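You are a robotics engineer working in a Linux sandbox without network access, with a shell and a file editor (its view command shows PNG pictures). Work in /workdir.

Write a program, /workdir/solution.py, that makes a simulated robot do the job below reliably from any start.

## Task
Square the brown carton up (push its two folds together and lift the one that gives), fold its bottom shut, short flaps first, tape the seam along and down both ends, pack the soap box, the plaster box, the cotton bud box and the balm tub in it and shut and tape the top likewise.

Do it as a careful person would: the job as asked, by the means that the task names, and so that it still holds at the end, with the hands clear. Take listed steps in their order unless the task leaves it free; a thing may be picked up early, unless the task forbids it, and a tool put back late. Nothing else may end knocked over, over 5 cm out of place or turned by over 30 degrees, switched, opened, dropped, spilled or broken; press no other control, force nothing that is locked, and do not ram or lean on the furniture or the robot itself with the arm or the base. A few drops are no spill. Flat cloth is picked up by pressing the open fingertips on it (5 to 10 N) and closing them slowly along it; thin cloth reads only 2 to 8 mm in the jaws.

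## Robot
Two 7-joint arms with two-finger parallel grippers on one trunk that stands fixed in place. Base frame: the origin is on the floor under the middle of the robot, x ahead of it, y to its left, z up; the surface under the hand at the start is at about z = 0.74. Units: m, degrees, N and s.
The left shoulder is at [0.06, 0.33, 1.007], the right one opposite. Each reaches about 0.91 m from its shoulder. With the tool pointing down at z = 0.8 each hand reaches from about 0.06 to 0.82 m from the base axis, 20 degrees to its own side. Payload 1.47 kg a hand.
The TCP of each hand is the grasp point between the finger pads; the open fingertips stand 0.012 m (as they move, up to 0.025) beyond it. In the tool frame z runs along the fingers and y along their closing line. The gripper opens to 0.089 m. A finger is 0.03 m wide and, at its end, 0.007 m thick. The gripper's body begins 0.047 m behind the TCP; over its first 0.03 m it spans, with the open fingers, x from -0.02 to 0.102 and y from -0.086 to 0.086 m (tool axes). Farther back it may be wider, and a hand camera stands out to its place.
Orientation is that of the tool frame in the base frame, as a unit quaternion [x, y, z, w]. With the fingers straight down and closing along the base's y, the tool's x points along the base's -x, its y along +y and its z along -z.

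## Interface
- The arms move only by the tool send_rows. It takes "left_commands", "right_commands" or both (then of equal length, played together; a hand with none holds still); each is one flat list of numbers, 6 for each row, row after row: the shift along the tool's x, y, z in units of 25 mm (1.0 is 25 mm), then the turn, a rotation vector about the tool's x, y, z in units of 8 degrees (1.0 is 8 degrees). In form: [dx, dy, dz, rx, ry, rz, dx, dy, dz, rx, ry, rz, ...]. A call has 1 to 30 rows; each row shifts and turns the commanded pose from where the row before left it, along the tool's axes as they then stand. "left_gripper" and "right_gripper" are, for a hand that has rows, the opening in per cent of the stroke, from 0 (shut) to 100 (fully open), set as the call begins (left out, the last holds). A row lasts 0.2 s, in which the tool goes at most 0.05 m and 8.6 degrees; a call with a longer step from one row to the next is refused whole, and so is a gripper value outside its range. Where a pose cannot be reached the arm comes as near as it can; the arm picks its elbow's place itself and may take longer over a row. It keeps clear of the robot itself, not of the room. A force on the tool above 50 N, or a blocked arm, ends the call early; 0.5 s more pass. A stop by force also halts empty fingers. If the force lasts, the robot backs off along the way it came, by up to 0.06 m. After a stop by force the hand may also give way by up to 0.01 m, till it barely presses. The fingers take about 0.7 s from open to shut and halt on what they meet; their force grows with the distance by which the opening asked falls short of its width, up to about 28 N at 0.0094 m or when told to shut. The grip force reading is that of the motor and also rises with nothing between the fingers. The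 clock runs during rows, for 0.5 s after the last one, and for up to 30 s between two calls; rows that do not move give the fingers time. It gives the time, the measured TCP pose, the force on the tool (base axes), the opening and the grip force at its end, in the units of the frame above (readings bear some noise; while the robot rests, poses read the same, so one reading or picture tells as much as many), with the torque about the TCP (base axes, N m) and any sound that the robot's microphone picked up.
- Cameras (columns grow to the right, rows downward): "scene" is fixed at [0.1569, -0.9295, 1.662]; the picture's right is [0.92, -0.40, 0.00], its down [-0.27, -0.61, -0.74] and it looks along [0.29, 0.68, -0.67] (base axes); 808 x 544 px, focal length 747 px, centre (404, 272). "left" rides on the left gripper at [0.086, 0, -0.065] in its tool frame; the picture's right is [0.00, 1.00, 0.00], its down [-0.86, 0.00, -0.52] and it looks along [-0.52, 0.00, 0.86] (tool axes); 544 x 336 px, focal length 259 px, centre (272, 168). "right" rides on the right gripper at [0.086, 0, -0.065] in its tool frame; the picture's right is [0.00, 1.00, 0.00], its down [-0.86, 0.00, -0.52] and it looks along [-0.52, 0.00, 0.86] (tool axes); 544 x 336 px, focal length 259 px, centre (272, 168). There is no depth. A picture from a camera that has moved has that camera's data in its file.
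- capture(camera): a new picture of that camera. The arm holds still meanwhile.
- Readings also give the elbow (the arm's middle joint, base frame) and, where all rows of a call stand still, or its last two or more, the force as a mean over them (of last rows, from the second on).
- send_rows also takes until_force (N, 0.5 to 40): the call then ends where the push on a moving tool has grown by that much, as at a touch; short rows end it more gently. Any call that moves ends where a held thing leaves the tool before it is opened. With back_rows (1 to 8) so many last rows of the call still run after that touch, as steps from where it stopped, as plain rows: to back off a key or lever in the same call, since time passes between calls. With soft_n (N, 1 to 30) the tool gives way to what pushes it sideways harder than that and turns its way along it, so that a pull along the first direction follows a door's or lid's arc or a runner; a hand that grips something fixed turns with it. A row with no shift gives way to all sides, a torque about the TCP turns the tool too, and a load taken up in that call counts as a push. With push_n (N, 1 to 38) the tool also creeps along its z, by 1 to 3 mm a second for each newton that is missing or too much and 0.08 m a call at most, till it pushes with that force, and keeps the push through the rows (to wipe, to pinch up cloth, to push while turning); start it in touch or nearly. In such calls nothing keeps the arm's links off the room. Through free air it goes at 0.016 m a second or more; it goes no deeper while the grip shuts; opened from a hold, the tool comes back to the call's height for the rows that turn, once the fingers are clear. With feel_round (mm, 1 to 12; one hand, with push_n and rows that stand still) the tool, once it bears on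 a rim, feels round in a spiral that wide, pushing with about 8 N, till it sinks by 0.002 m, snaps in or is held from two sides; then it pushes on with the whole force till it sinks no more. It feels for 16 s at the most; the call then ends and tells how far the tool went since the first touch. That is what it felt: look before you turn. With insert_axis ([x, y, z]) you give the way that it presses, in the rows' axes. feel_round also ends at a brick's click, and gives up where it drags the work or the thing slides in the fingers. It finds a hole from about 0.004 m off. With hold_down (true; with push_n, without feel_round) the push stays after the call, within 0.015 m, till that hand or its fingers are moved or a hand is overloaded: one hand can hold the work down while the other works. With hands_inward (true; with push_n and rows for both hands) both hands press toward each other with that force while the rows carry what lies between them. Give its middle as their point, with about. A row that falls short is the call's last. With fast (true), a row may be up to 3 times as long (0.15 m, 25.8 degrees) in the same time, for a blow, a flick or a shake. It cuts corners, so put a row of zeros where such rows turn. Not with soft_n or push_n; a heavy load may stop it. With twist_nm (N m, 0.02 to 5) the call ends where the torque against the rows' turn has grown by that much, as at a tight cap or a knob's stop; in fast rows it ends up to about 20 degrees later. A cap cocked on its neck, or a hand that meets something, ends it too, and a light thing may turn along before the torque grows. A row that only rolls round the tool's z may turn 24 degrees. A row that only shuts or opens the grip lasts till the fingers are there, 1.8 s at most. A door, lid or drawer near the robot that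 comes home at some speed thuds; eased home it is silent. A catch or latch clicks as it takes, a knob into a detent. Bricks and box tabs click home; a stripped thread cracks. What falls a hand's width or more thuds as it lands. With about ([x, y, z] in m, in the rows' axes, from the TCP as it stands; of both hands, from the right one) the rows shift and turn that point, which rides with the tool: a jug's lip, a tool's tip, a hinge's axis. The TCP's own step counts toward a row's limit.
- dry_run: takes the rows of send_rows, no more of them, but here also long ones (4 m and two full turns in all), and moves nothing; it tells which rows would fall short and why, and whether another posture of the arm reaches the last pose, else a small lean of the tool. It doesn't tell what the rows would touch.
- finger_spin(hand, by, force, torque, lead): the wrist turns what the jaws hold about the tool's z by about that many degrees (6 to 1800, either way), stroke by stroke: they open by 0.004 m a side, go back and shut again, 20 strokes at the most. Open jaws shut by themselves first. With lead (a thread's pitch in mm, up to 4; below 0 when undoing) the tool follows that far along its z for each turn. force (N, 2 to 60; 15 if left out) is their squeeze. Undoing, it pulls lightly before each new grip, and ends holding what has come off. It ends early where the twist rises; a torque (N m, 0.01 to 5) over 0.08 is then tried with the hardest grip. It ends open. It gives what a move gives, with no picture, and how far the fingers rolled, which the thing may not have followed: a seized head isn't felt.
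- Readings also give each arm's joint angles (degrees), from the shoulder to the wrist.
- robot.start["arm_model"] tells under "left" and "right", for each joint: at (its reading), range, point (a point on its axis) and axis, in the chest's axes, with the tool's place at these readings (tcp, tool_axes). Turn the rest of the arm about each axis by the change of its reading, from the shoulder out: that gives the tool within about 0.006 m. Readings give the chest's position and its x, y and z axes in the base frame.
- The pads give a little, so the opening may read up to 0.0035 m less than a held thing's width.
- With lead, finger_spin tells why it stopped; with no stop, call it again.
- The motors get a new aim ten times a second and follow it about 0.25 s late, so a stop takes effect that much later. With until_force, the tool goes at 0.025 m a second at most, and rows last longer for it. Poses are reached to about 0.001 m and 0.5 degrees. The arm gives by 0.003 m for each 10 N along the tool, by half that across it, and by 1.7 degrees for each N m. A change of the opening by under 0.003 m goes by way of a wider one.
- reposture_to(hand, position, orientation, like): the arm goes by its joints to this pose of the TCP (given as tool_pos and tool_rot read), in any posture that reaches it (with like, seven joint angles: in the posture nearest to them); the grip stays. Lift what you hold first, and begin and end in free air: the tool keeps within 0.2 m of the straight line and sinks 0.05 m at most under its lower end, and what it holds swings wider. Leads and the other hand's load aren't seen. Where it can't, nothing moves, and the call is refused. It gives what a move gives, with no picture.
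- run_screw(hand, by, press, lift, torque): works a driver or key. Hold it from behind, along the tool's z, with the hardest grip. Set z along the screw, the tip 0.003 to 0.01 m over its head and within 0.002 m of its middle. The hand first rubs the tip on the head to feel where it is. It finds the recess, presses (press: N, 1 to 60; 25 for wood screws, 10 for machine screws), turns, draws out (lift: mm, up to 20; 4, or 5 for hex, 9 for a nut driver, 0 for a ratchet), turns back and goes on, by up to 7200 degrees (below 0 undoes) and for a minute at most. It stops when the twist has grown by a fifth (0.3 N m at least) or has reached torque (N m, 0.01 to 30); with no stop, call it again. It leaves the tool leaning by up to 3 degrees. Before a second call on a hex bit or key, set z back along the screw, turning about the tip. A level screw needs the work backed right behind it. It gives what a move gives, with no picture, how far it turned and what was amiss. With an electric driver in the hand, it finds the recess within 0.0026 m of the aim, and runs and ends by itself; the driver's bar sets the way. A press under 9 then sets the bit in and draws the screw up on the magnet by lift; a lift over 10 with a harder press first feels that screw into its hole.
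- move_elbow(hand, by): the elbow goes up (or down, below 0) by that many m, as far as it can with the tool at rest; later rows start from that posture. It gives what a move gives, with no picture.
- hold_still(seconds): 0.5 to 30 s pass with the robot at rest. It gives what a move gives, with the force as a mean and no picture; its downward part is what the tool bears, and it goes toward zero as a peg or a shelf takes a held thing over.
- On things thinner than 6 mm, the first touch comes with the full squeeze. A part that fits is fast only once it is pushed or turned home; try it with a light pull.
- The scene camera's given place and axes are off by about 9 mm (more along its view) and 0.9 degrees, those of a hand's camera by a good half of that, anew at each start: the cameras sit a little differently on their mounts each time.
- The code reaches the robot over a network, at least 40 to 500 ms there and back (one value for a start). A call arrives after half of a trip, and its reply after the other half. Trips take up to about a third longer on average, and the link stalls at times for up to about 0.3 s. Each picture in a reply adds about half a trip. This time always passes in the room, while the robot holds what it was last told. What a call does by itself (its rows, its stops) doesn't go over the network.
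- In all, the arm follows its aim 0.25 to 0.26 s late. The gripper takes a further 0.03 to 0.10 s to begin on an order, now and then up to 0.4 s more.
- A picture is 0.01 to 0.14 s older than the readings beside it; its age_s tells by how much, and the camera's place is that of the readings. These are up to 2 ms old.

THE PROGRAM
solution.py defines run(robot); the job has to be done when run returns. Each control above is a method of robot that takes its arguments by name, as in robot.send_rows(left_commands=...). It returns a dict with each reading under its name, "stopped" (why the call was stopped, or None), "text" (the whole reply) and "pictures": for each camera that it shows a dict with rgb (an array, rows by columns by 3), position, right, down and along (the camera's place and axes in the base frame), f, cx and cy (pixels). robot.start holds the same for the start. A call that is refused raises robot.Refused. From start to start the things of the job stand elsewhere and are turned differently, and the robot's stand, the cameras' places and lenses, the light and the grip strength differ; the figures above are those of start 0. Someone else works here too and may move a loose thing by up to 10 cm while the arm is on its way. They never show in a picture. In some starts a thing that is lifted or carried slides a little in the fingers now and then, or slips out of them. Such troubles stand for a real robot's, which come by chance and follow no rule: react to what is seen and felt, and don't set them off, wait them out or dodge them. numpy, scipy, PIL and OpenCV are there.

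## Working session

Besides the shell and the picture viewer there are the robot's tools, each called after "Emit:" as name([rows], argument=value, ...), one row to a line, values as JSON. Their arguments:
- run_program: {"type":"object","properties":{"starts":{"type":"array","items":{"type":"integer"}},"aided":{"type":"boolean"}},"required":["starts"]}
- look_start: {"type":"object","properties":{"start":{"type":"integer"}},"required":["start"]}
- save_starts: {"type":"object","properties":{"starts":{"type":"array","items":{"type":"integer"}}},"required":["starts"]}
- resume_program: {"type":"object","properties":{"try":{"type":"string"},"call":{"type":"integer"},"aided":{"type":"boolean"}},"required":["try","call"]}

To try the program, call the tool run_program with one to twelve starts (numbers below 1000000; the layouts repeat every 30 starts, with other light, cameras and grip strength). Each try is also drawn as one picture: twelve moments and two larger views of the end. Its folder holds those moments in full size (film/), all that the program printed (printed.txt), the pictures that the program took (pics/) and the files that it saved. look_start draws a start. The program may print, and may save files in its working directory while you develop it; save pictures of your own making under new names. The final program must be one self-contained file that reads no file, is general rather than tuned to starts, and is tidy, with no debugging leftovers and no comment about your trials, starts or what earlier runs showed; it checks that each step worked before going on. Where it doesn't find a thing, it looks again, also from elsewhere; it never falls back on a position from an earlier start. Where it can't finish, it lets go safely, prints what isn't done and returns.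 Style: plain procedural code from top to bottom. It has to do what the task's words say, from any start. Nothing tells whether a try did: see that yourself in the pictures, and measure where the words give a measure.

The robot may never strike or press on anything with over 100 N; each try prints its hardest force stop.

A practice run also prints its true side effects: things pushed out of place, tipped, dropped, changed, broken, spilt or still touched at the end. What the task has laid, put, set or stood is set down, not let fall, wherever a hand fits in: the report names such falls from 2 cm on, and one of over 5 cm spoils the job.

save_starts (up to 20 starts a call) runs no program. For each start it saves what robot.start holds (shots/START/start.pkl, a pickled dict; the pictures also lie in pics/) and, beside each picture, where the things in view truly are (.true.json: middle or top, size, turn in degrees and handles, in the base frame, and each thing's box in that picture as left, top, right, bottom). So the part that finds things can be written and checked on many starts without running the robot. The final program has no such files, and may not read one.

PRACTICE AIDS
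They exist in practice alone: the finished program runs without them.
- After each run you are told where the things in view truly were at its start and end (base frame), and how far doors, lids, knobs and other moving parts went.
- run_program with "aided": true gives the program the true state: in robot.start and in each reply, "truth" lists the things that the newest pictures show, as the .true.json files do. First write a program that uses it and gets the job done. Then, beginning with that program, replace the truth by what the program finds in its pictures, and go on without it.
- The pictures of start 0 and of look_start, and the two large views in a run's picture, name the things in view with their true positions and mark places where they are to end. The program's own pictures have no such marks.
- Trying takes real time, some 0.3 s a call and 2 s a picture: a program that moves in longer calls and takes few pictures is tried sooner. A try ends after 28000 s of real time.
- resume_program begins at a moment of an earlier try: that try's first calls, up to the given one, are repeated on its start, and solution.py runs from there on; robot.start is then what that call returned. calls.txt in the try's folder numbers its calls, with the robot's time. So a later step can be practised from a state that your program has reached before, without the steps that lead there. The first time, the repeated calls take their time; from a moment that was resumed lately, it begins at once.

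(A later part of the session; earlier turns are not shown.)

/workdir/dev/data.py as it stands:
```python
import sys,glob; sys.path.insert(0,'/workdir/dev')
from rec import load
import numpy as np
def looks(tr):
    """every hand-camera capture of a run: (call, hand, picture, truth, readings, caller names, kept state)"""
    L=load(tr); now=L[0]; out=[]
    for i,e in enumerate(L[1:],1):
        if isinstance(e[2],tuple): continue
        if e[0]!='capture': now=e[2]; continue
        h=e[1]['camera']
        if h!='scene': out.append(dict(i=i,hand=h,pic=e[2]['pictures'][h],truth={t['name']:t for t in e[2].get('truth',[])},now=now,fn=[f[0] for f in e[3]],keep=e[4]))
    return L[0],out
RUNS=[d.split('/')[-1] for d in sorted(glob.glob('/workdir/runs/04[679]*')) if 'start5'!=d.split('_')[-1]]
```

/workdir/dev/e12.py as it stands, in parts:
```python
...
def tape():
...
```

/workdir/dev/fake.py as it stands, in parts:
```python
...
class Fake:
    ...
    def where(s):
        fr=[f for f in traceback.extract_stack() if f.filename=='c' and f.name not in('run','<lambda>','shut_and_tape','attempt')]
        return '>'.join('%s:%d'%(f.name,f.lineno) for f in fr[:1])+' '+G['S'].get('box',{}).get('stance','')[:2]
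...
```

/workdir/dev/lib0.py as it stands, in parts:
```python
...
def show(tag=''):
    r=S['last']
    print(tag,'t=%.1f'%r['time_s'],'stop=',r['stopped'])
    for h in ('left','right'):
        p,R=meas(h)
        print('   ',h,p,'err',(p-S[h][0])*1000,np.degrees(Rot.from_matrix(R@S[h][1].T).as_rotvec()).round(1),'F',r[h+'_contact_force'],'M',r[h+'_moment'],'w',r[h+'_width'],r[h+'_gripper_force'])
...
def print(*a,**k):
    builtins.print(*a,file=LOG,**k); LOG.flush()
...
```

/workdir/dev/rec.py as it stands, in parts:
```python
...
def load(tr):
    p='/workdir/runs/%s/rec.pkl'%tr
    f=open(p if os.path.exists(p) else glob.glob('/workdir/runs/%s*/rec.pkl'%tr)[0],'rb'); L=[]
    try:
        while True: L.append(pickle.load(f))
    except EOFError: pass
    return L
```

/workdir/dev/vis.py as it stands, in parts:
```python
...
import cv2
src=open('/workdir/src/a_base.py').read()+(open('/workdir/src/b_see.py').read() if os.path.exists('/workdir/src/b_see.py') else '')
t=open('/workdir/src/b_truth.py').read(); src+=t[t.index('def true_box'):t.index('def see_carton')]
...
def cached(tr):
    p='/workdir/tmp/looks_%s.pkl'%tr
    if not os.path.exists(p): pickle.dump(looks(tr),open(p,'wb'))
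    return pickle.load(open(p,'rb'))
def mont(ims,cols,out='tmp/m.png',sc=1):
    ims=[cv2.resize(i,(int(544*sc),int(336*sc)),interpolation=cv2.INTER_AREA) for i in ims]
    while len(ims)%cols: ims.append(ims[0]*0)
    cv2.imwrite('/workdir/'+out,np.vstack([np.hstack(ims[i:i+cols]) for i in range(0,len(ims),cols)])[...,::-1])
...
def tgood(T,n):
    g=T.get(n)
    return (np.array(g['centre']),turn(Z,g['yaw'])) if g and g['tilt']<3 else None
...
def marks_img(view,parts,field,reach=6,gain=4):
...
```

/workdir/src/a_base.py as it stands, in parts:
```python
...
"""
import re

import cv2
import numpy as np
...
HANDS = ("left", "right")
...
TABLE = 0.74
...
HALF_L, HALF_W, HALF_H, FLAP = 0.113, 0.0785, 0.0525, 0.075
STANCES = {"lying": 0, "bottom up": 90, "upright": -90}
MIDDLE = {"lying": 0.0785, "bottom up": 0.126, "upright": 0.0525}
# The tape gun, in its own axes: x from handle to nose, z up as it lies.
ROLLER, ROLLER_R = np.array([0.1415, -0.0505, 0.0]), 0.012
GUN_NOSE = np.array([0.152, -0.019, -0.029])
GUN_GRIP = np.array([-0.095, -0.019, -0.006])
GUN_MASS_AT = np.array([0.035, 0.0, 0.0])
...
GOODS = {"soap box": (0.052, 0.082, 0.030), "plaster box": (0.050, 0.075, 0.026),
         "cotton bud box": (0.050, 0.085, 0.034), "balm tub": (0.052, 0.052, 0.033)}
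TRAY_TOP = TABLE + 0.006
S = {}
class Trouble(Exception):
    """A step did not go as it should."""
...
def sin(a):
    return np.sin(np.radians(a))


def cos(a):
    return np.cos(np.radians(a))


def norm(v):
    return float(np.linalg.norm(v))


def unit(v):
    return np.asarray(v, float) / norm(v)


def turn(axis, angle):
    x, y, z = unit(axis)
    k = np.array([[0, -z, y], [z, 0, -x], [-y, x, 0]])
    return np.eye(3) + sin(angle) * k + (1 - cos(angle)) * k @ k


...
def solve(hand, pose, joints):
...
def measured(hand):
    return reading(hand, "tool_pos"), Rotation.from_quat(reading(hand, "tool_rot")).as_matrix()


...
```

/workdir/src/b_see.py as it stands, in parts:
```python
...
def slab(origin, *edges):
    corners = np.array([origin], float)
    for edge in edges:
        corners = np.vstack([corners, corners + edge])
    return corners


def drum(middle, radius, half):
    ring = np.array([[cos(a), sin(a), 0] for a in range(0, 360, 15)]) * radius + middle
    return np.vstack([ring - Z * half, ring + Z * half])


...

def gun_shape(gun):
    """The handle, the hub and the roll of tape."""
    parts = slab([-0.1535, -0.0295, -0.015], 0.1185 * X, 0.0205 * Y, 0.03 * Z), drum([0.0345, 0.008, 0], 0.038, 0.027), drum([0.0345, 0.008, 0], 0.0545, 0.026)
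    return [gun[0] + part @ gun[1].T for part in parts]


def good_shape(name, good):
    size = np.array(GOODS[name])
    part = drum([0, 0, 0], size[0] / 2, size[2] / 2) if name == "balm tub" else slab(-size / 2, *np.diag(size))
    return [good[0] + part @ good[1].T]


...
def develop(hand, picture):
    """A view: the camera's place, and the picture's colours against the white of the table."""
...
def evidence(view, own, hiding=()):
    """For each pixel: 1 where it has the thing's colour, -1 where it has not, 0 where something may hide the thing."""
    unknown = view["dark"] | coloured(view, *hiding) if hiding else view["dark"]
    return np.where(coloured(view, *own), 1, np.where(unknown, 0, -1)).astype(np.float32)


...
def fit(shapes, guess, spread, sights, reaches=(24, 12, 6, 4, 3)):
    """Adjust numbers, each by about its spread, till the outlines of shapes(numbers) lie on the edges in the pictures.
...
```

View /workdir/tmp/m.png

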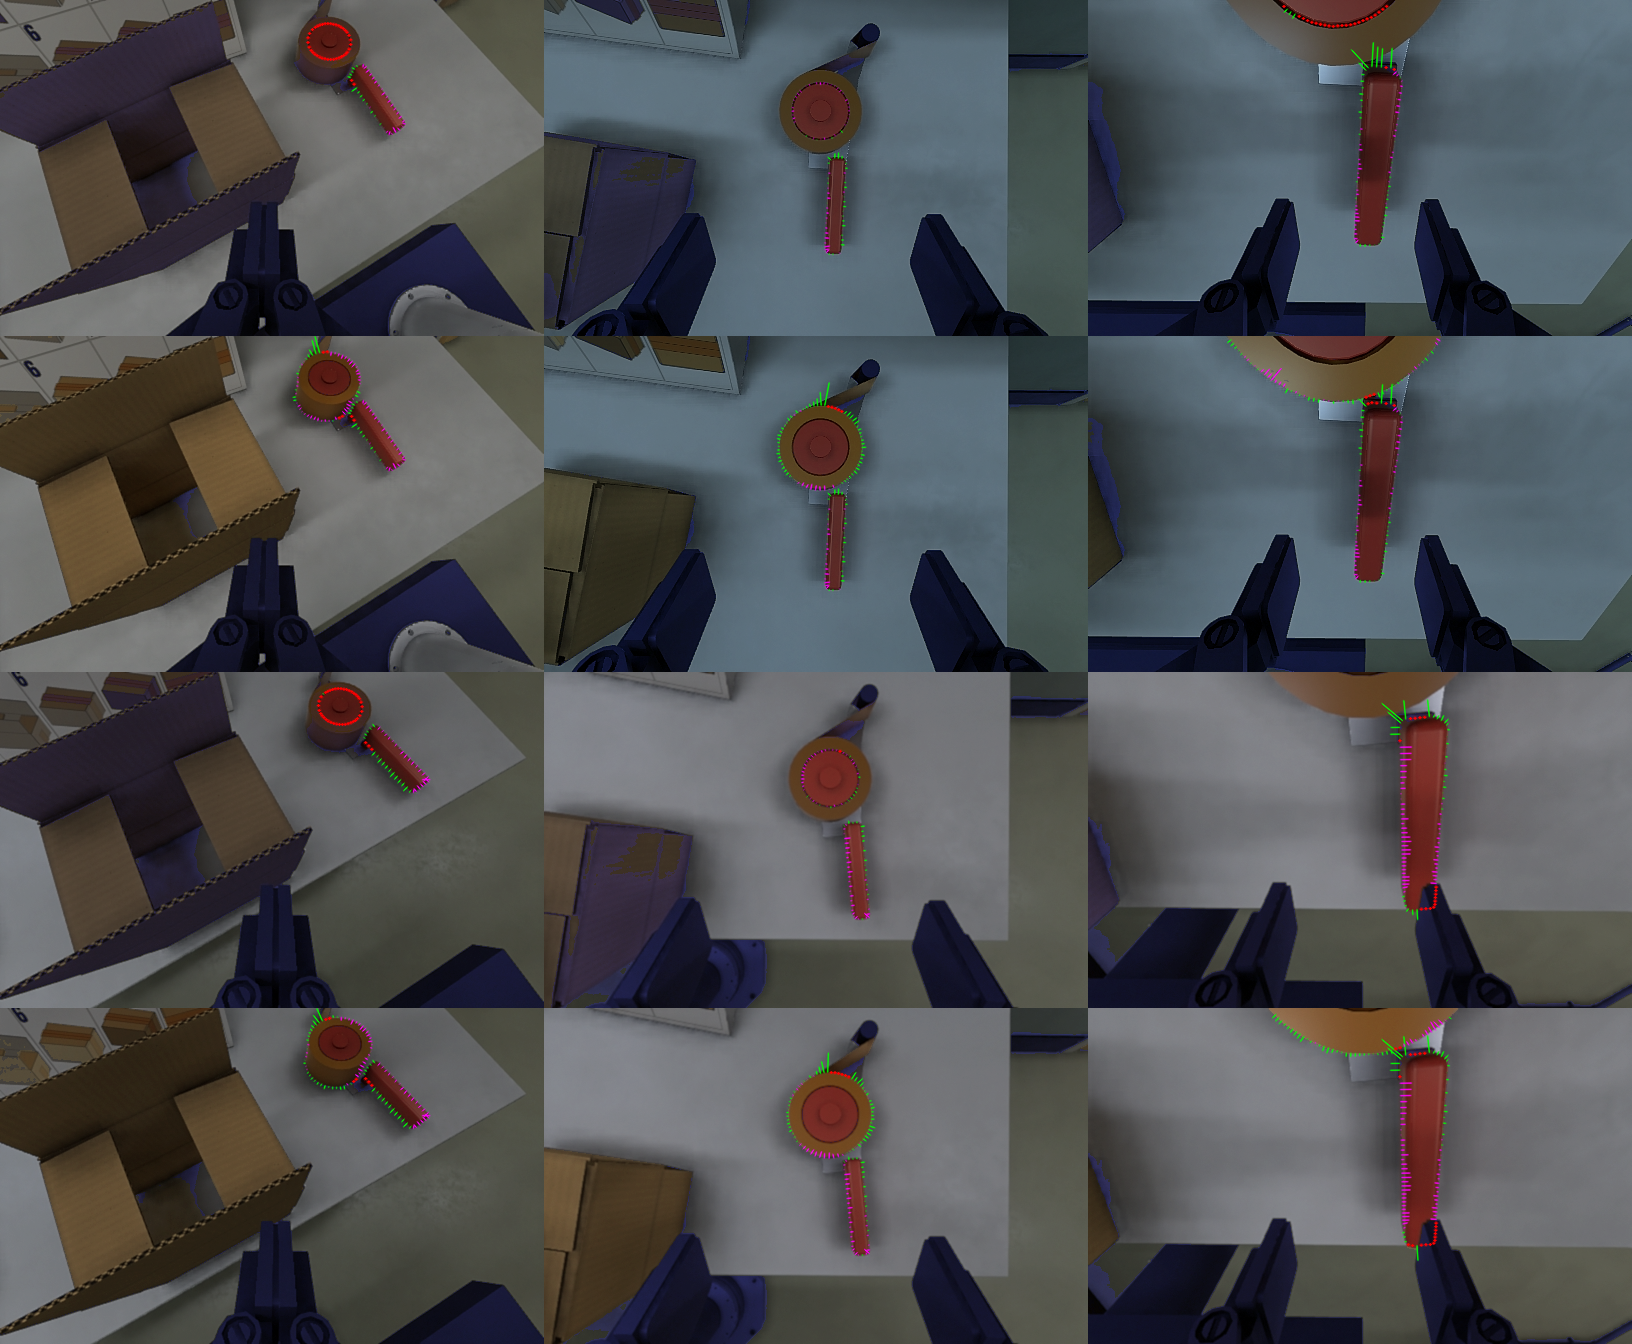

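```bash
cd /workdir && python - <<'E'
s=open('src/b_see.py').read()
a=s.index('def gun_shape'); b=s.index('def good_shape')
s=s[:a]+'''def gun_shapes(gun):
    """The gun's red parts (handle and hub), and these with the roll of tape."""
    handle = np.vstack([slab([-0.1525, -0.0275, -0.0155] + 0.003 * (1 - e), *np.diag([0.129, 0.021, 0.031] - 0.006 * (1 - e))) for e in np.eye(3)])
    face = np.sign(gun[1][:, 2] @ (S["eye"] - gun[0]))
    parts = handle, drum(GUN_HUB + 0.025 * face * Z, 0.0375, 0), drum(GUN_HUB, 0.054, 0.025)
    parts = [gun[0] + part @ gun[1].T for part in parts]
    return parts[:2], parts


'''+s[b:]
open('src/b_see.py','w').write(s)
s=open('src/a_base.py').read()
s=s.replace('GUN_NOSE =','GUN_HUB = np.array([0.0368, 0.0095, 0.0])\nGUN_NOSE =')
open('src/a_base.py','w').write(s)
E
cat > tmp/v9.py <<'E'
exec(open('/workdir/dev/vis.py').read())
M=pickle.load(open('tmp/mounts.pkl','rb')); ims=[]; RR=[]
for tr in RUNS:
    st,L=cached(tr); S['white']={}; S['mount']={h:M[tr,h] for h in HANDS}
    for l in L: l['v']=develop(l['hand'],l['pic'])
    T={t['name']:t for t in st.get('truth',[])}
    g=tgood(T,'red tape gun') or next((tgood(l['truth'],'red tape gun') for l in L if tgood(l['truth'],'red tape gun')),None)
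    U=[l for l in L if l['i']<97 and ('see_gun' in l['fn'] or ('fold_long_flaps' in l['fn'] and l['hand']=='left'))]
    if g and len(U)>2:
        sights=[]
        for l in U:
            br=l['v']['rgb'].mean(2); sights.append((l['v'],np.where(br<.45*np.percentile(br,70),1,-1).astype(np.float32),0))
        p,n=fit(lambda p:[[g[0]+drum([p[0],p[1],0],p[2],.026)@g[1].T]],[.1438,-.0488,.012],[.005,.005,.002],sights,(6,4,3,3)); RR.append(p)
    for l in L:
        if 'see_held_gun' not in l['fn']: continue
        S['now']=l['now']; P,R=measured('right'); v=l['v']; S['eye']=v['position']
        def held(p):
            G=turn(Z,p[4])@turn(X,p[5])@turn(Y,-p[0])@np.diag([1.,-1,-1]); return p[1:4]-G@[-.095,-.017,-.006],G
        def shapes(p): h=held(p); return gun_shapes((P+R@h[0],R@h[1]))
        sights=[(v,evidence(v,['red']),0),(v,evidence(v,['red','card']),1)]
        p,n=fit(shapes,[87,0,0,.0245,0,0],[10,.008,.001,.008,1,.7],sights,(32,20,12,8,4,3,3))
        t=l['truth'].get('red tape gun'); h=held(p); o=''
        if t:
            c=R.T@(np.array(t['centre'])-P); hh=R.T@(np.array(t['handles'][0])-P); d=c-hh
            o='tau %.1f'%np.degrees(np.arctan2(d[2],d[0])),((h[0]-c)*1e3).round(1),((h[1].T@(hh-h[0]))*1e3).round(1)
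        print(tr,l['i'],p[[0,4,5]].round(1),(p[1:4]*1e3).round(1),n,len(S['miss']),o)
        if tr in('049_start50','049_start33'): ims+=[marks_img(v,shapes(p)[k],f) for v,f,k in sights]
print((np.median(RR,0)*1e3).round(1),(np.std(RR,0)*1e3).round(1)); mont(ims[:6]+ims[12:18],3)
E
python tmp/v9.py | sed 's/array//g'
```

```text
046_start0 109 [98.7 -0.3 -0.3] [-10.6  -0.2  26.7] 50 55 ('tau 98.2', ([-0.5,  0.4,  3.3]), ([-97.1, -17.4,  -0.9]))
046_start0 114 [83.6 -0.2 -0.1] [-1.8 -0.5 28. ] 14 22 ('tau 97.9', ([34.1, -0.4,  2.5]), ([-96.9, -17.6, -10.5]))
046_start0 171 [82.4 -0.5  0.5] [-5.9 -1.2 23.8] 45 61 ('tau 97.9', ([31. , -2.9, -2.6]), ([-92.2, -18. ,  -6.1]))
047_start2 107 [94.3 -0.1 -0.4] [-4.4 -0.3 27.4] 77 99 ('tau 92.7', ([-1.7, -0.1,  4. ]), ([-98. , -17.7,  -1.4]))
047_start2 112 [92.9 -0.1 -0.4] [-5.9  0.5 25.8] 110 120 ('tau 92.5', ([-0.1,  0.2,  2.8]), ([-96.2, -16.7,  -0.7]))
047_start2 166 [93.1 -0.  -0.9] [-5.4  0.1 27.8] 85 86 ('tau 92.0', ([-1.2, -0.8,  2.3]), ([-96. , -16.6,  -0.8]))
047_start27 109 [95.7 -0.2 -0.5] [-4.7 -0.4 32. ] 55 71 ('tau 92.7', ([-3.9, -0.1,  8.8]), ([-103. ,  -17.9,   -2.1]))
047_start9 109 [88.6 -0.3  0.1] [ 2.2 -0.6 27.9] 17 21 ('tau 98.9', ([29.5, -1.6,  4.9]), ([-98.2, -17.3, -12.6]))
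047_start9 114 [87.3 -0.1 -0. ] [ 1.9 -0.1 28.3] 10 14 ('tau 99.0', ([30.9, -1.3,  5.1]), ([-98. , -17.7, -11.5]))
047_start9 170 [86.  -0.2  0.3] [ 3.2 -0.6 25.1] 43 60 ('tau 98.9', ([34.6, -2.8,  0.4]), ([-94. , -17.9, -13.6]))
049_start31 110 [99.  -0.3 -0.3] [-6.2 -1.1 22. ] 64 83 ('tau 98.1', ([ 0.5, -1.6, -0.6]), ([-93.2, -18. ,  -1.9]))
049_start31 116 [ 1.02e+02 -2.00e-01  1.00e-01] [-3.4 -0.4 25.4] 64 89 ('tau 98.0', ([-2. , -1.6,  2.4]), ([-96. , -17.1,  -5.2]))
049_start31 172 [83.1 -0.5  0. ] [-1.1 -1.7 26.4] 47 56 ('tau 98.0', ([30.9, -3.2,  1.4]), ([-95.2, -18.5,  -6.7]))
049_start31 377 [99.  -0.4 -0.2] [-4.  -0.8 32.2] 57 92 ('tau 95.6', ([-1.3, -1.2,  0.3]), ([-93.6, -18. ,  -4.5]))
049_start31 383 [99.2 -0.3 -0.1] [-3.9 -0.6 33. ] 67 99 ('tau 95.8', ([-1. , -1.1,  0.8]), ([-94.2, -17.4,  -4.7]))
049_start31 441 [95.8 -0.2 -0.4] [-8.8 -1.  35.3] 84 86 ('tau 96.1', ([-0.5, -2. ,  2.2]), ([-96.1, -18.1,   0.7]))
049_start32 108 [98.5 -0.4 -0.1] [-8.3 -1.7 25. ] 78 84 ('tau 98.8', ([-0.4, -1.9,  2.1]), ([-96.2, -18.8,   0.5]))
049_start32 114 [89.9  0.1 -0.3] [ 1.4  0.5 18.7] 19 28 ('tau 98.7', ([23.6,  0.1, -4.1]), ([-88.1, -16.3,  -9.3]))
049_start32 168 [86.2  0.3 -0.5] [ 4.8  0.5 18.4] 31 49 ('tau 98.6', ([32.7,  0.1, -6.9]), ([-87.5, -16.5, -12.7]))
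049_start32 373 [95.5 -0.3 -0.2] [-9.1 -1.1 35.1] 80 97 ('tau 95.0', ([-1.3, -1.5,  3.4]), ([-96.7, -18.5,   0.1]))
049_start32 379 [95.6 -0.2 -0.4] [-8.7 -0.7 37. ] 107 114 
049_start33 110 [91.8 -0.3 -0.2] [-4.4 -1.1 22.6] 70 82 ('tau 91.3', ([-0.4, -1.4,  0.4]), ([-93.3, -18. ,  -0.5]))
049_start33 116 [96.  -0.1  0. ] [ 0.7 -0.4 27.1] 75 109 ('tau 91.1', ([-1.7, -0.8,  3.9]), ([-97.1, -17.7,  -6.8]))
049_start33 172 [90.9 -0.2 -0.5] [-6.5 -1.  24.9] 67 68 ('tau 90.9', ([-0.9, -1.6,  1.2]), ([-94.8, -18.6,   0.8]))
049_start33 379 [89.3 -0.3 -0.1] [-5.3 -0.6 24.9] 68 85 ('tau 88.4', ([-1.5, -1.2,  2.1]), ([-95.1, -18.1,   0. ]))
049_start33 385 [89.6 -0.1 -0.3] [-4.8 -0.3 24.3] 99 119 ('tau 88.6', ([-0.1, -0.6,  1.3]), ([-94.8, -17.7,  -1.6]))
049_start33 442 [87.8 -0.1 -0.4] [-7.4 -0.5 25.6] 79 82 ('tau 88.4', ([-0.1, -0.9,  1.8]), ([-95.5, -17.3,   1.2]))
049_start40 105 [96.7 -0.3 -0.3] [-13.9  -0.7  23.3] 69 78 ('tau 98.5', ([ 1.1, -0.4,  2.5]), ([-95.1, -17.7,   1.4]))
049_start40 111 [88.1  0.  -0.4] [ 2.2  0.4 19.8] 19 30 ('tau 98.7', ([32.6,  1.2, -2.1]), ([-91.7, -16.1, -15.2]))
049_start40 167 [85.7  0.1 -0.4] [ 1.4  0.5 15.5] 33 46 ('tau 98.8', ([35.1,  0.2, -9.5]), ([-84.1, -16.8, -14.4]))
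049_start40 376 [96.5 -0.3 -0.5] [-14.5  -0.6  23.5] 66 75 ('tau 98.5', ([ 1.3, -1.1,  2.1]), ([-95.7, -17.7,   1.6]))
049_start40 382 [90.1  0.  -0.3] [ 4.4  0.4 22.6] 13 24 ('tau 99.0', ([32.3, -0.1,  1.7]), ([-93.9, -16.6, -17.8]))
049_start40 438 [85.9  0.1 -0.3] [ 0.2  0.5 14.6] 27 38 ('tau 99.1', ([34.7, -0.3, -9.6]), ([-83.5, -16.9, -13.9]))
049_start50 110 [88.  -0.  -0.2] [ 2.7  0.2 19.4] 10 25 ('tau 98.2', ([32.8, -0. , -2.9]), ([-90.6, -16.7, -16.1]))
049_start50 116 [89.2  0.  -0.6] [ 5.9  0.7 20.3] 11 25 ('tau 98.4', ([34.6,  0.4, -1.9]), ([-90.6, -16.2, -19.7]))
049_start50 172 [85.8 -0.  -0. ] [ 2.3 -0.  24.2] 21 30 ('tau 97.5', ([35.8, -0.4, -0.2]), ([-94.1, -17. , -16.8]))
049_start50 377 [90.8  0.  -0.1] [ 1.4  0.1 22.3] 11 15 ('tau 100.2', ([26.9, -0.3,  1.2]), ([-93. , -17.1, -11.7]))
049_start50 383 [90.7  0.1 -0. ] [ 4.4  0.2 24.4] 10 19 ('tau 100.5', ([30.6, -0.3,  3.3]), ([-96. , -17.3, -14.6]))
049_start50 442 [88.2  0.2  0.1] [ 2.5 -0.1 25. ] 17 22 ('tau 100.2', ([32.3, -1.6,  3.1]), ([-95.2, -17.4, -12.9]))
049_start53 106 [93.1 -0.3 -0.3] [-14.9  -0.5  20.1] 45 54 ('tau 98.3', ([ 5.1, -0.2, -2.3]), ([-90.8, -17.8,   3.4]))
049_start54 105 [99.7 -0.2 -0.2] [-7.2 -0.2 22.3] 71 78 ('tau 98.4', ([-0.4, -0.2,  1.2]), ([-95. , -17.7,  -2. ]))
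049_start54 111 [85.4 -0.1 -0. ] [ 3.5 -0.1 27. ] 7 13 ('tau 99.3', ([34.8, -1.2,  5. ]), ([-98.5, -17.4, -11.8]))
049_start54 164 [85.  -0.5  0. ] [ 1.7 -1.4 30.3] 33 46 ('tau 98.9', ([33.5, -3.2,  6.5]), ([-100.3,  -19. ,  -10.4]))
049_start54 371 [97.8 -0.3 -0.3] [-6.  -0.2 32.9] 72 85 ('tau 96.0', ([-1. , -0.1,  1.8]), ([-95.2, -17.5,  -2.2]))
049_start54 377 [98.5 -0.1 -0. ] [-5.3  0.4 33.5] 85 100 ('tau 96.5', ([-0.7,  0.2,  1.5]), ([-95. , -16.8,  -2.8]))
049_start54 433 [79.5 -0.3  0.3] [-5.5 -0.9 26.1] 42 53 ('tau 96.6', ([ 30.9,  -2.8, -11.4]), ([-84.9, -18.4,  -4.6]))
049_start56 105 [97.6 -0.5 -0.1] [-9.1 -0.8 20.9] 51 64 ('tau 100.5', ([ 2.9, -0.6,  0.3]), ([-93.2, -18.3,   1.7]))
049_start56 111 [86.4 -0.1  0. ] [-0.3 -0.3 24.8] 13 17 ('tau 100.2', ([30.7, -1.4,  2.3]), ([-95. , -17.8,  -8.3]))
049_start56 168 [86.5 -0.6  0.4] [-1.2 -1.7 29. ] 52 61 ('tau 100.0', ([29.1, -4.7,  5.4]), ([-98.6, -19.1,  -6.9]))
049_start56 376 [ 1.012e+02 -1.000e-01  0.000e+00] [-6.1 -0.6 25.8] 59 83 ('tau 99.4', ([-0.6, -1.4,  3.3]), ([-96.4, -17.6,  -3. ]))
049_start56 382 [85.5 -0.1 -0.1] [ 0.6 -0.2 27.3] 10 18 ('tau 99.7', ([33.2, -1.2,  1. ]), ([-94.2, -17.4, -10.2]))
049_start56 440 [84.1 -0.4  0.4] [-6.6 -1.5 23.9] 47 51 ('tau 99.3', ([27.7, -3.8, -4.2]), ([-89.3, -19. ,  -3.5]))
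049_start57 106 [ 1.021e+02 -3.000e-01 -1.000e-01] [-5.3 -1.3 26. ] 63 80 ('tau 99.5', ([-0.6, -1.4,  2.6]), ([-96.7, -18.7,  -4.4]))
049_start57 112 [86.  -0.1 -0.1] [ 0.3 -0.1 27.7] 15 22 ('tau 99.8', ([33.4, -1.4,  3. ]), ([-96.2, -18.4, -10.7]))
049_start57 168 [86.  -0.8  0.7] [-0.3 -1.8 26.7] 63 75 ('tau 100.0', ([32.2, -4.6,  1.8]), ([-95.2, -18.8,  -9.6]))
049_start57 373 [99.8 -0.4 -0.2] [-3.7 -1.2 35.2] 59 78 ('tau 96.2', ([-0.8, -1.7,  3.6]), ([-96.8, -18. ,  -5.9]))
049_start57 379 [96.7 -0.1 -0.3] [-7.1  0.2 31.9] 97 105 ('tau 95.9', ([ 1. , -0.3, -0.6]), ([-93.7, -16.7,  -2.3]))
049_start57 438 [79.6 -0.5  0.2] [-5.1 -1.5 27.5] 41 48 ('tau 96.3', ([31.5, -3.3, -8.2]), ([-87.5, -18.9,  -5.5]))
[142.1 -50.4  12.1] [1.3 1.  0.3]
```

View /workdir/tmp/m.png

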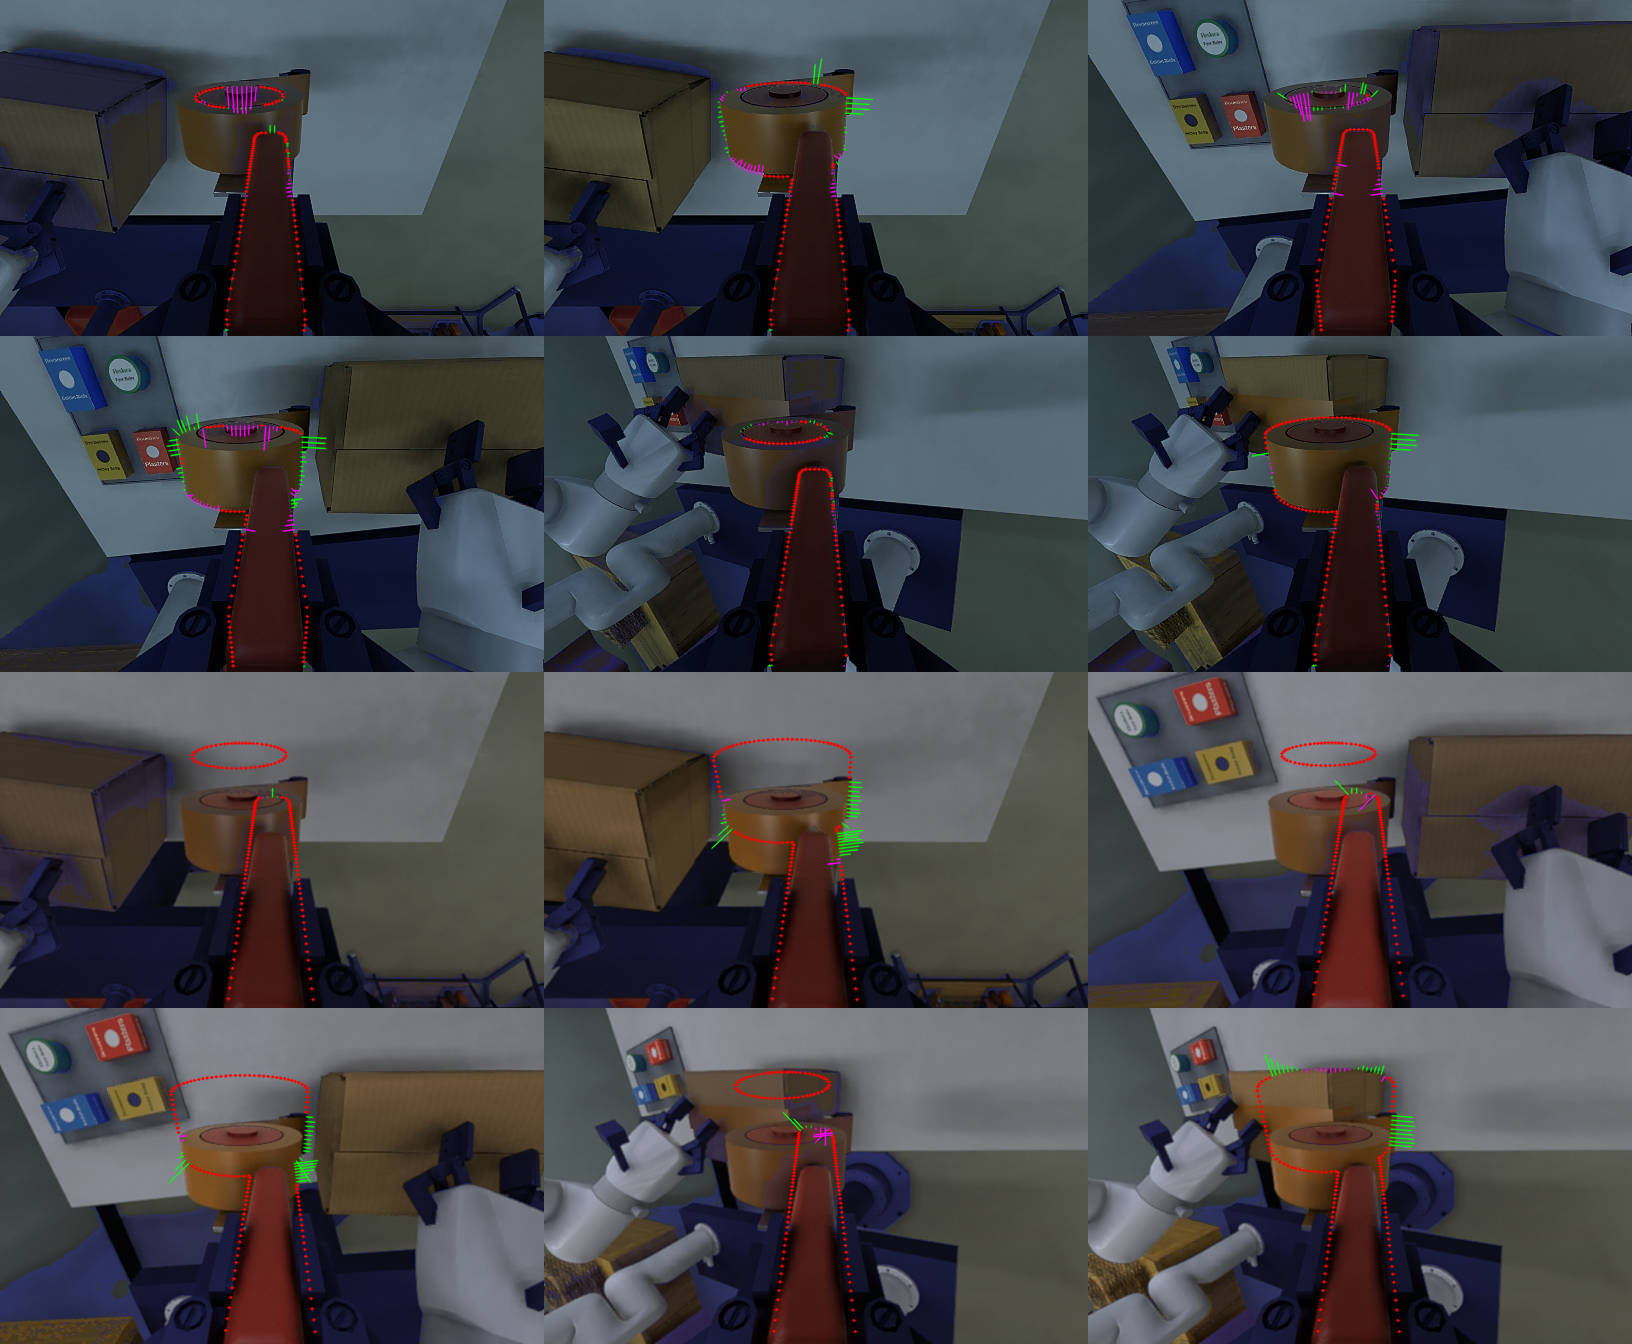

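```bash
cd /workdir && cat > src/b_see.py <<'E'


# ---------------------------------------------------------------- shapes
# A shape is a list of convex parts, each an array of its corners.

def slab(origin, *edges):
    return origin + np.array(list(product((0, 1), repeat=3))) @ np.array(edges)


def drum(middle, radius, half):
    ring = middle + radius * np.column_stack([cos(np.arange(0, 360, 15)), sin(np.arange(0, 360, 15)), np.zeros(24)])
    return np.vstack([ring - Z * half, ring + Z * half])


def carton_shape(box):
    """The four walls, then the bottom's and the top's flaps, each in the order left, right, front, back."""
    u, angle = box["u"], box["angle"]
    roll = turn(u, STANCES[box["stance"]])
    up, back = roll @ box["v"], roll @ Z
    across, left = sin(angle) * back - cos(angle) * u, sin(angle) * u + cos(angle) * back
    walls = [(0.11 * u, 0.075 * across, left, 0.047), (-0.11 * u, 0.075 * across, -left, 0.047),
             (-0.075 * across, 0.11 * u, -back, 0.051), (0.075 * across, 0.11 * u, back, 0.051)]
    parts = [slab(box["mid"] + at - half - 0.0505 * up, 2 * half, 0.101 * up, 0.003 * out) for at, half, out, _ in walls]
    for end, flaps in ((-up, box["bottom"]), (up, box["top"])):
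        for (at, half, out, hinge), fold in zip(walls, flaps):
            half, face = half - 0.004 * unit(half), cos(fold) * out + sin(fold) * end
            corner = box["mid"] + at + hinge * end + 0.0015 * (out - face) - half
            parts.append(slab(corner, 2 * half, FLAP * (cos(fold) * end - sin(fold) * out), 0.003 * face))
    return parts


def gun_shape(gun, view):
    """The handle, the face of the hub that a view shows, and the roll of tape."""
    handle = [slab([-0.1525, -0.0275, -0.0155] + 0.003 * (1 - e), *np.diag([0.129, 0.021, 0.031] - 0.006 * (1 - e))) for e in np.eye(3)]
    face = np.sign(gun[1][:, 2] @ (view["position"] - gun[0]))
    return [gun[0] + part @ gun[1].T for part in (np.vstack(handle), drum(GUN_HUB + 0.025 * face * Z, 0.0375, 0), drum(GUN_HUB, 0.054, 0.025))]


def good_shape(name, good):
    size = np.array(GOODS[name])
    part = drum(np.zeros(3), size[0] / 2, size[2] / 2) if name == "balm tub" else slab(-size / 2, *np.diag(size))
    return [good[0] + part @ good[1].T]


def nudge_pose(pose, by):
    return pose[0] + by[:3], Rotation.from_rotvec(np.radians(by[3:])).as_matrix() @ pose[1]


def upper_end(box):
    return "top" if box["stance"] == "upright" else "bottom"


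def nudge_box(box, by):
    """The carton shifted and turned on the table, with its walls and upper flaps bent a little."""
    u, angle, end = turn(Z, by[2]) @ box["u"], box["angle"] + by[3], upper_end(box)
    height = 0.004 + 0.075 * sin(angle) if box["stance"] == "lying" else MIDDLE[box["stance"]]
    mid = np.array([box["mid"][0] + by[0], box["mid"][1] + by[1], TABLE + height])
    return {**box, "mid": mid, "u": u, "v": np.cross(u, Z), "angle": angle, end: box[end] + by[4:8]}


# ---------------------------------------------------------------- pictures

def photo(hand):
    """A view from a hand's camera: its place, and its colours against the white of the table."""
    picture = S["robot"].capture(camera=hand)["pictures"][hand]
    light = np.log(cv2.GaussianBlur(picture["rgb"].astype(np.float32), (0, 0), 0.7) + 4)
    tint, bright = light[..., ::2] - light[..., 1:2], light.mean(2)
    tint -= S["white"].setdefault(hand, np.median(tint[bright > np.percentile(bright, 60)], 0))
    return {"hand": hand, "position": np.array(picture["position"]), "axes": np.column_stack([picture["right"], picture["down"], picture["along"]]),
            "f": picture["f"], "centre": np.array([picture["cx"], picture["cy"]]) - 0.5, "tint": tint,
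            "hue": np.degrees(np.arctan2(tint[..., 1], tint[..., 0])), "saturation": np.linalg.norm(tint, axis=2),
            "black": (bright < np.percentile(bright, 90) - 0.95) & (np.linalg.norm(tint, axis=2) < 0.2)}


def coloured(view, name):
    hue, tolerance, least = COLOURS[name]
    return (np.abs((view["hue"] - hue + 180) % 360 - 180) < tolerance) & (view["saturation"] > least)


def evidence(own, unknown=False):
    """For each pixel: 1 where it has the thing's colour, -1 where it has not, 0 where something may hide the thing."""
    return np.where(own, 1, np.where(unknown, 0, -1)).astype(np.float32)


def camera(view):
    """A view's true place and axes, with the error of the camera's mount taken out."""
    offset, axes = nudge_pose((0, np.eye(3)), S["mount"][view["hand"]])
    return view["position"] + view["axes"] @ offset, view["axes"] @ axes


def project(view, points):
    position, axes = camera(view)
    local = (points - position) @ axes
    return view["centre"] + view["f"] * local[:, :2] / np.maximum(local[:, 2:], 0.02)


def blobs(view, mask, height):
    """Where the largest patches of a mask lie in the room, if they are at this height."""
    position, axes = camera(view)
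    _, _, stats, middles = cv2.connectedComponentsWithStats(mask.astype(np.uint8))
    rays = [axes @ [*(middles[k] - view["centre"]) / view["f"], 1] for k in 1 + np.argsort(-stats[1:, 4])[:4] if stats[k, 4] > 25]
    return [position + ray * (height - position[2]) / ray[2] for ray in rays if ray[2] < -0.2]


def silhouette(view, parts):
    mask = np.zeros(view["hue"].shape, np.uint8)
    for pixels in np.split(project(view, np.vstack(parts)), np.cumsum([len(part) for part in parts[:-1]])):
        cv2.fillConvexPoly(mask, cv2.convexHull(np.int32(16 * pixels)), 1, shift=4)
    return mask > 0


def outline(view, parts):
    """Points on a shape's outline in a view, as weights of the shape's corners, and the outline's normals there."""
    corners = np.vstack(parts)
    pixels, firsts = project(view, corners), np.cumsum([0] + [len(part) for part in parts])
    hulls = [a + cv2.convexHull(np.float32(pixels[a:b]), returnPoints=False)[:, 0] for a, b in zip(firsts, firsts[1:])]
    a, b = np.concatenate(hulls), np.concatenate([np.roll(hull, -1) for hull in hulls])
    length = np.linalg.norm(pixels[b] - pixels[a], axis=1) + 1e-9
    normals = (pixels[b] - pixels[a])[:, ::-1] * [1, -1] / length[:, None]
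    counts = np.minimum(np.ceil(length / 5), 120).astype(int)
    edge = np.repeat(np.arange(len(a)), counts)
    share = np.concatenate([(np.arange(count) + 0.5) / count for count in counts])[:, None]
    weights = np.eye(len(corners))[a[edge]] * (1 - share) + np.eye(len(corners))[b[edge]] * share
    at = project(view, weights @ corners)
    keep = (length[edge] > 1.5) & np.all((at > 3) & (at < 2 * view["centre"] - 3), 1)
    for step in (0.3, 3.0):
        beyond = (at + step * normals[edge]) @ normals.T - (pixels[a] * normals).sum(1)
        keep &= np.maximum.reduceat(beyond, np.cumsum([0] + [len(hull) for hull in hulls[:-1]]), axis=1).min(1) > 0
    return weights[keep], normals[edge][keep]


def edges(field, at, normals, reach):
    """How far along each normal the thing's colour ends (NaN: nowhere near), and whether the place is in plain sight."""
    steps = np.arange(-reach - 3, reach + 4)
    grid = np.float32(at[:, None] + steps[:, None] * normals[:, None])
    windows = np.lib.stride_tricks.sliding_window_view(cv2.remap(field, grid[..., 0], grid[..., 1], cv2.INTER_LINEAR), 7, 1)
    inside, outside = windows[..., :3].mean(2), windows[..., 4:].mean(2)
    score = np.where((inside > 0.6) & (outside < -0.6), inside - outside - 0.5 * np.abs(steps[3:-3]) / reach, 0)
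    best, rows = score.argmax(1), np.arange(len(at))
    offsets = np.where(score[rows, best] > 0, steps[3:-3][best] + windows[rows, best, 1:6].sum(1) / 2, np.nan)
    return offsets, (windows[:, reach] != 0).all(1)


def fit(sights, nudge, guess, spread):
    """Nudge a guess, by about the spread, till its outlines lie on the edges that the pictures show.

    A sight is a view, the evidence in it and a function that gives the shape for a guess.
    Returns the fitted guess, how many points of the outline agree, and their share of those in plain sight."""
    spread, moved = np.array(spread, float), np.zeros(len(spread))

    def misses(moved):
        state = nudge(guess, moved * spread)
        return np.concatenate([((project(view, weights @ np.vstack(shape(state))) - target) * normals).sum(1)
                               for view, shape, weights, normals, target in marks] + [np.zeros(0)])

    for reach in (24, 14, 8, 5, 4, 4):
        marks, plain, state = [], 0, nudge(guess, moved * spread)
        for view, field, shape in sights:
            weights, normals = outline(view, shape(state))
            if len(weights):
                at = project(view, weights @ np.vstack(shape(state)))
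                offsets, visible = edges(field, at, normals, reach)
                found = np.isfinite(offsets)
                marks.append((view, shape, weights[found], normals[found], (at + offsets[:, None] * normals)[found]))
                plain += (found | visible).sum()
        miss, step = misses(moved), np.zeros(len(spread))
        slopes = np.column_stack([misses(moved + 0.01 * d) - miss for d in np.eye(len(spread))]) / 0.01
        for _ in range(6):
            weighted = slopes.T / (reach ** 2 + 9 * (miss + slopes @ step) ** 2)
            step = -np.linalg.solve(weighted @ slopes + np.eye(len(spread)), weighted @ miss + moved)
        moved += step
    agree = int((np.abs(misses(moved)) < 2).sum())
    return nudge(guess, moved * spread), agree, agree / max(plain, 1)


def locate(sights, nudge, guesses, spread, least):
    """Fit those guesses that cover most of the thing's colour. Returns the best fit, or None where none is convincing."""
    ranked = sorted(guesses, key=lambda guess: -sum(field[silhouette(view, shape(guess))].sum() for view, field, shape in sights))
    fits = [fit(sights, nudge, guess, spread) for guess in ranked[:5]]
    S['q']=[(f[1],round(f[2],2)) for f in fits]
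    fits = [(agree * share, k) for k, (_, agree, share) in enumerate(fits) if agree >= least and share > 0.55], fits
    return fits[1][max(fits[0])[1]][0] if fits[0] else None


# ---------------------------------------------------------------- finding things

def carton_sights(views):
    return [(view, evidence(coloured(view, "card"), np.any([view["black"]] + [coloured(view, name) for name in GOODS], 0)), carton_shape)
            for view in views]


def carton_in(views, boxes, reach):
    """The carton as one of the boxes, shifted by up to the reach."""
    steps = np.arange(-reach, reach + 0.001, 0.03)
    guesses = [nudge_box(box, np.r_[x, y, yaw, np.zeros(5)]) for box in boxes for x, y in product(steps, steps) for yaw in ((-25, 0, 25) if reach else (0,))]
    return locate(carton_sights(views), nudge_box, guesses, [0.02, 0.02, 10, 5, 4, 4, 4, 4], 40 * len(views))


def gun_sights(views, hidden=True):
    return [(view, evidence(coloured(view, colour), view["black"] & hidden), lambda gun, view=view, count=count: gun_shape(gun, view)[:count])
            for view in views for colour, count in (("red", 2), ("red or tape", 3))]


def gun_in(views):
    """The gun as it lies on either side or stands on edge, anywhere in the views."""
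    guesses = []
    for stance, yaw in product(GUN_STANCES.values(), range(0, 360, 20)):
        axes = turn(Z, yaw) @ stance[1]
        for part in (GUN_HUB, GUN_GRIP):
            guesses += [(spot - axes @ part, axes) for spot in blobs(views[0], coloured(views[0], "red"), TABLE + stance[0] + axes[2] @ part)]
    return locate(gun_sights(views), nudge_pose, guesses, [0.02, 0.02, 0.002, 1.5, 1.5, 15], 60)


def see_held_gun():
    """Find how the gun sits in the right hand's fingers."""
    hand = measured("right")

    def held(seat):
        axes = turn(Z, seat[4]) @ turn(X, seat[5]) @ turn(Y, -seat[3]) @ np.diag([1.0, -1, -1])
        return seat[:3] - axes @ GUN_GRIP, axes

    def in_room(seat):
        return hand[0] + hand[1] @ held(seat)[0], hand[1] @ held(seat)[1]

    sights = [(view, field, lambda seat, shape=shape: shape(in_room(seat))) for view, field, shape in gun_sights([photo("right")], False)]
    guesses = [np.array([x, 0, z, tilt, 0, 0]) for x, z, tilt in product((-0.018, -0.008, 0.002), (0.015, 0.03, 0.045), range(72, 115, 4))]
    seat = locate(sights, np.add, guesses, [0.008, 0.001, 0.008, 5, 1, 0.7], 60)
    if seat is None:
        raise Trouble("the tape gun does not hang in the fingers as it should")
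    S["held"] = held(seat)


def good_in(view, name, floor):
    """One of the goods, resting on any of its faces at about the floor's height."""
    mask = cv2.morphologyEx(coloured(view, name).astype(np.uint8), cv2.MORPH_CLOSE, np.ones((3, 3)))
    for contour in cv2.findContours(mask, cv2.RETR_EXTERNAL, cv2.CHAIN_APPROX_SIMPLE)[0]:
        cv2.fillConvexPoly(mask, cv2.convexHull(contour), 1)
    own = (mask > 0) & ~view["black"]
    guesses = [(spot, turn(Z, yaw) @ axes) for axes in (np.eye(3), turn(Y, 90), turn(X, 90)) for yaw in range(0, 180, 20)
               for spot in blobs(view, own, floor + np.abs(axes[2]) @ GOODS[name] / 2)]
    sights = [(view, evidence(own, view["black"]), lambda good: good_shape(name, good))]
    return locate(sights, nudge_pose, guesses, [0.02, 0.02, 0.003, 1, 1, 15], 12)
E
python - <<'E'
s=open('/workdir/src/a_base.py').read()
s=s.replace('import re\n','import re\nfrom itertools import product\n')
s=s.replace('ROLLER, ROLLER_R = np.array([0.1415, -0.0505, 0.0])','ROLLER, ROLLER_R = np.array([0.142, -0.0505, 0.0])')
s=s.replace('GUN_GRIP = np.array([-0.095, -0.019, -0.006])','GUN_GRIP = np.array([-0.095, -0.017, -0.006])')
s=s.replace('''S = {}
''','''# Colours as a hue, its tolerance and the least saturation, in the plane of log(red / green) and log(blue / green).
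COLOURS = {"card": (-50, 20, 0.16), "red": (0, 24, 0.3), "red or tape": (-24, 46, 0.2), "soap box": (-79, 10, 0.38),
           "plaster box": (0, 20, 0.33), "cotton bud box": (135, 28, 0.26), "balm tub": (-150, 28, 0.2)}

S = {}
''')
open('/workdir/src/a_base.py','w').write(s)
E
cat > tmp/hull.py <<'E'
import numpy as np
from scipy.spatial import ConvexHull
a=np.radians(np.arange(0,360,1)); c=lambda x,y,r:np.c_[x+r*np.cos(a),y+r*np.sin(a)]
P=np.vstack([c(.0368,.0095,.054),c(.142,-.0505,.012),[[-.1525,-.0275],[-.1525,-.0065]]])
H=ConvexHull(P)
for s,e in zip(H.simplices,H.equations):
    if np.linalg.norm(P[s[0]]-P[s[1]])>.03: print(P[s].round(3).tolist(),'up dir angle',np.degrees(np.arctan2(-e[1],-e[0])).round(1),'height',(-e[2]).round(4))
E
python tmp/hull.py; grep -n "gun" runs/047_start27/log.txt | tail -3; tail -5 runs/049_start53/log.txt runs/049_start34/log.txt | cut -c1-250
```

```text
[[0.141, -0.062], [-0.152, -0.028]] up dir angle 83.2 height 0.0453
[[0.017, 0.06], [-0.152, -0.006]] up dir angle -68.7 height 0.0495
[[0.151, -0.043], [0.078, 0.044]] up dir angle -140.0 height 0.0883
107:#107 shut_and_tape>take_gun:531 t247 L[439,-163,943] F[-1,3,12] w61 R[511,-385,1129] F[-0,-0,-3] w22 tap[508,-368,1011] y-165 t92
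108:#108 take_gun>wait:239 t249 L[439,-163,943] F[-2,2,12] w61 R[511,-385,1129] F[1,1,-3] w22 B[438,-134,866] y-7 W87 bo s90,90 l90,90
109:#109 take_gun>see_held_gun:293 PIC righttail: option used in invalid context -- 5
```

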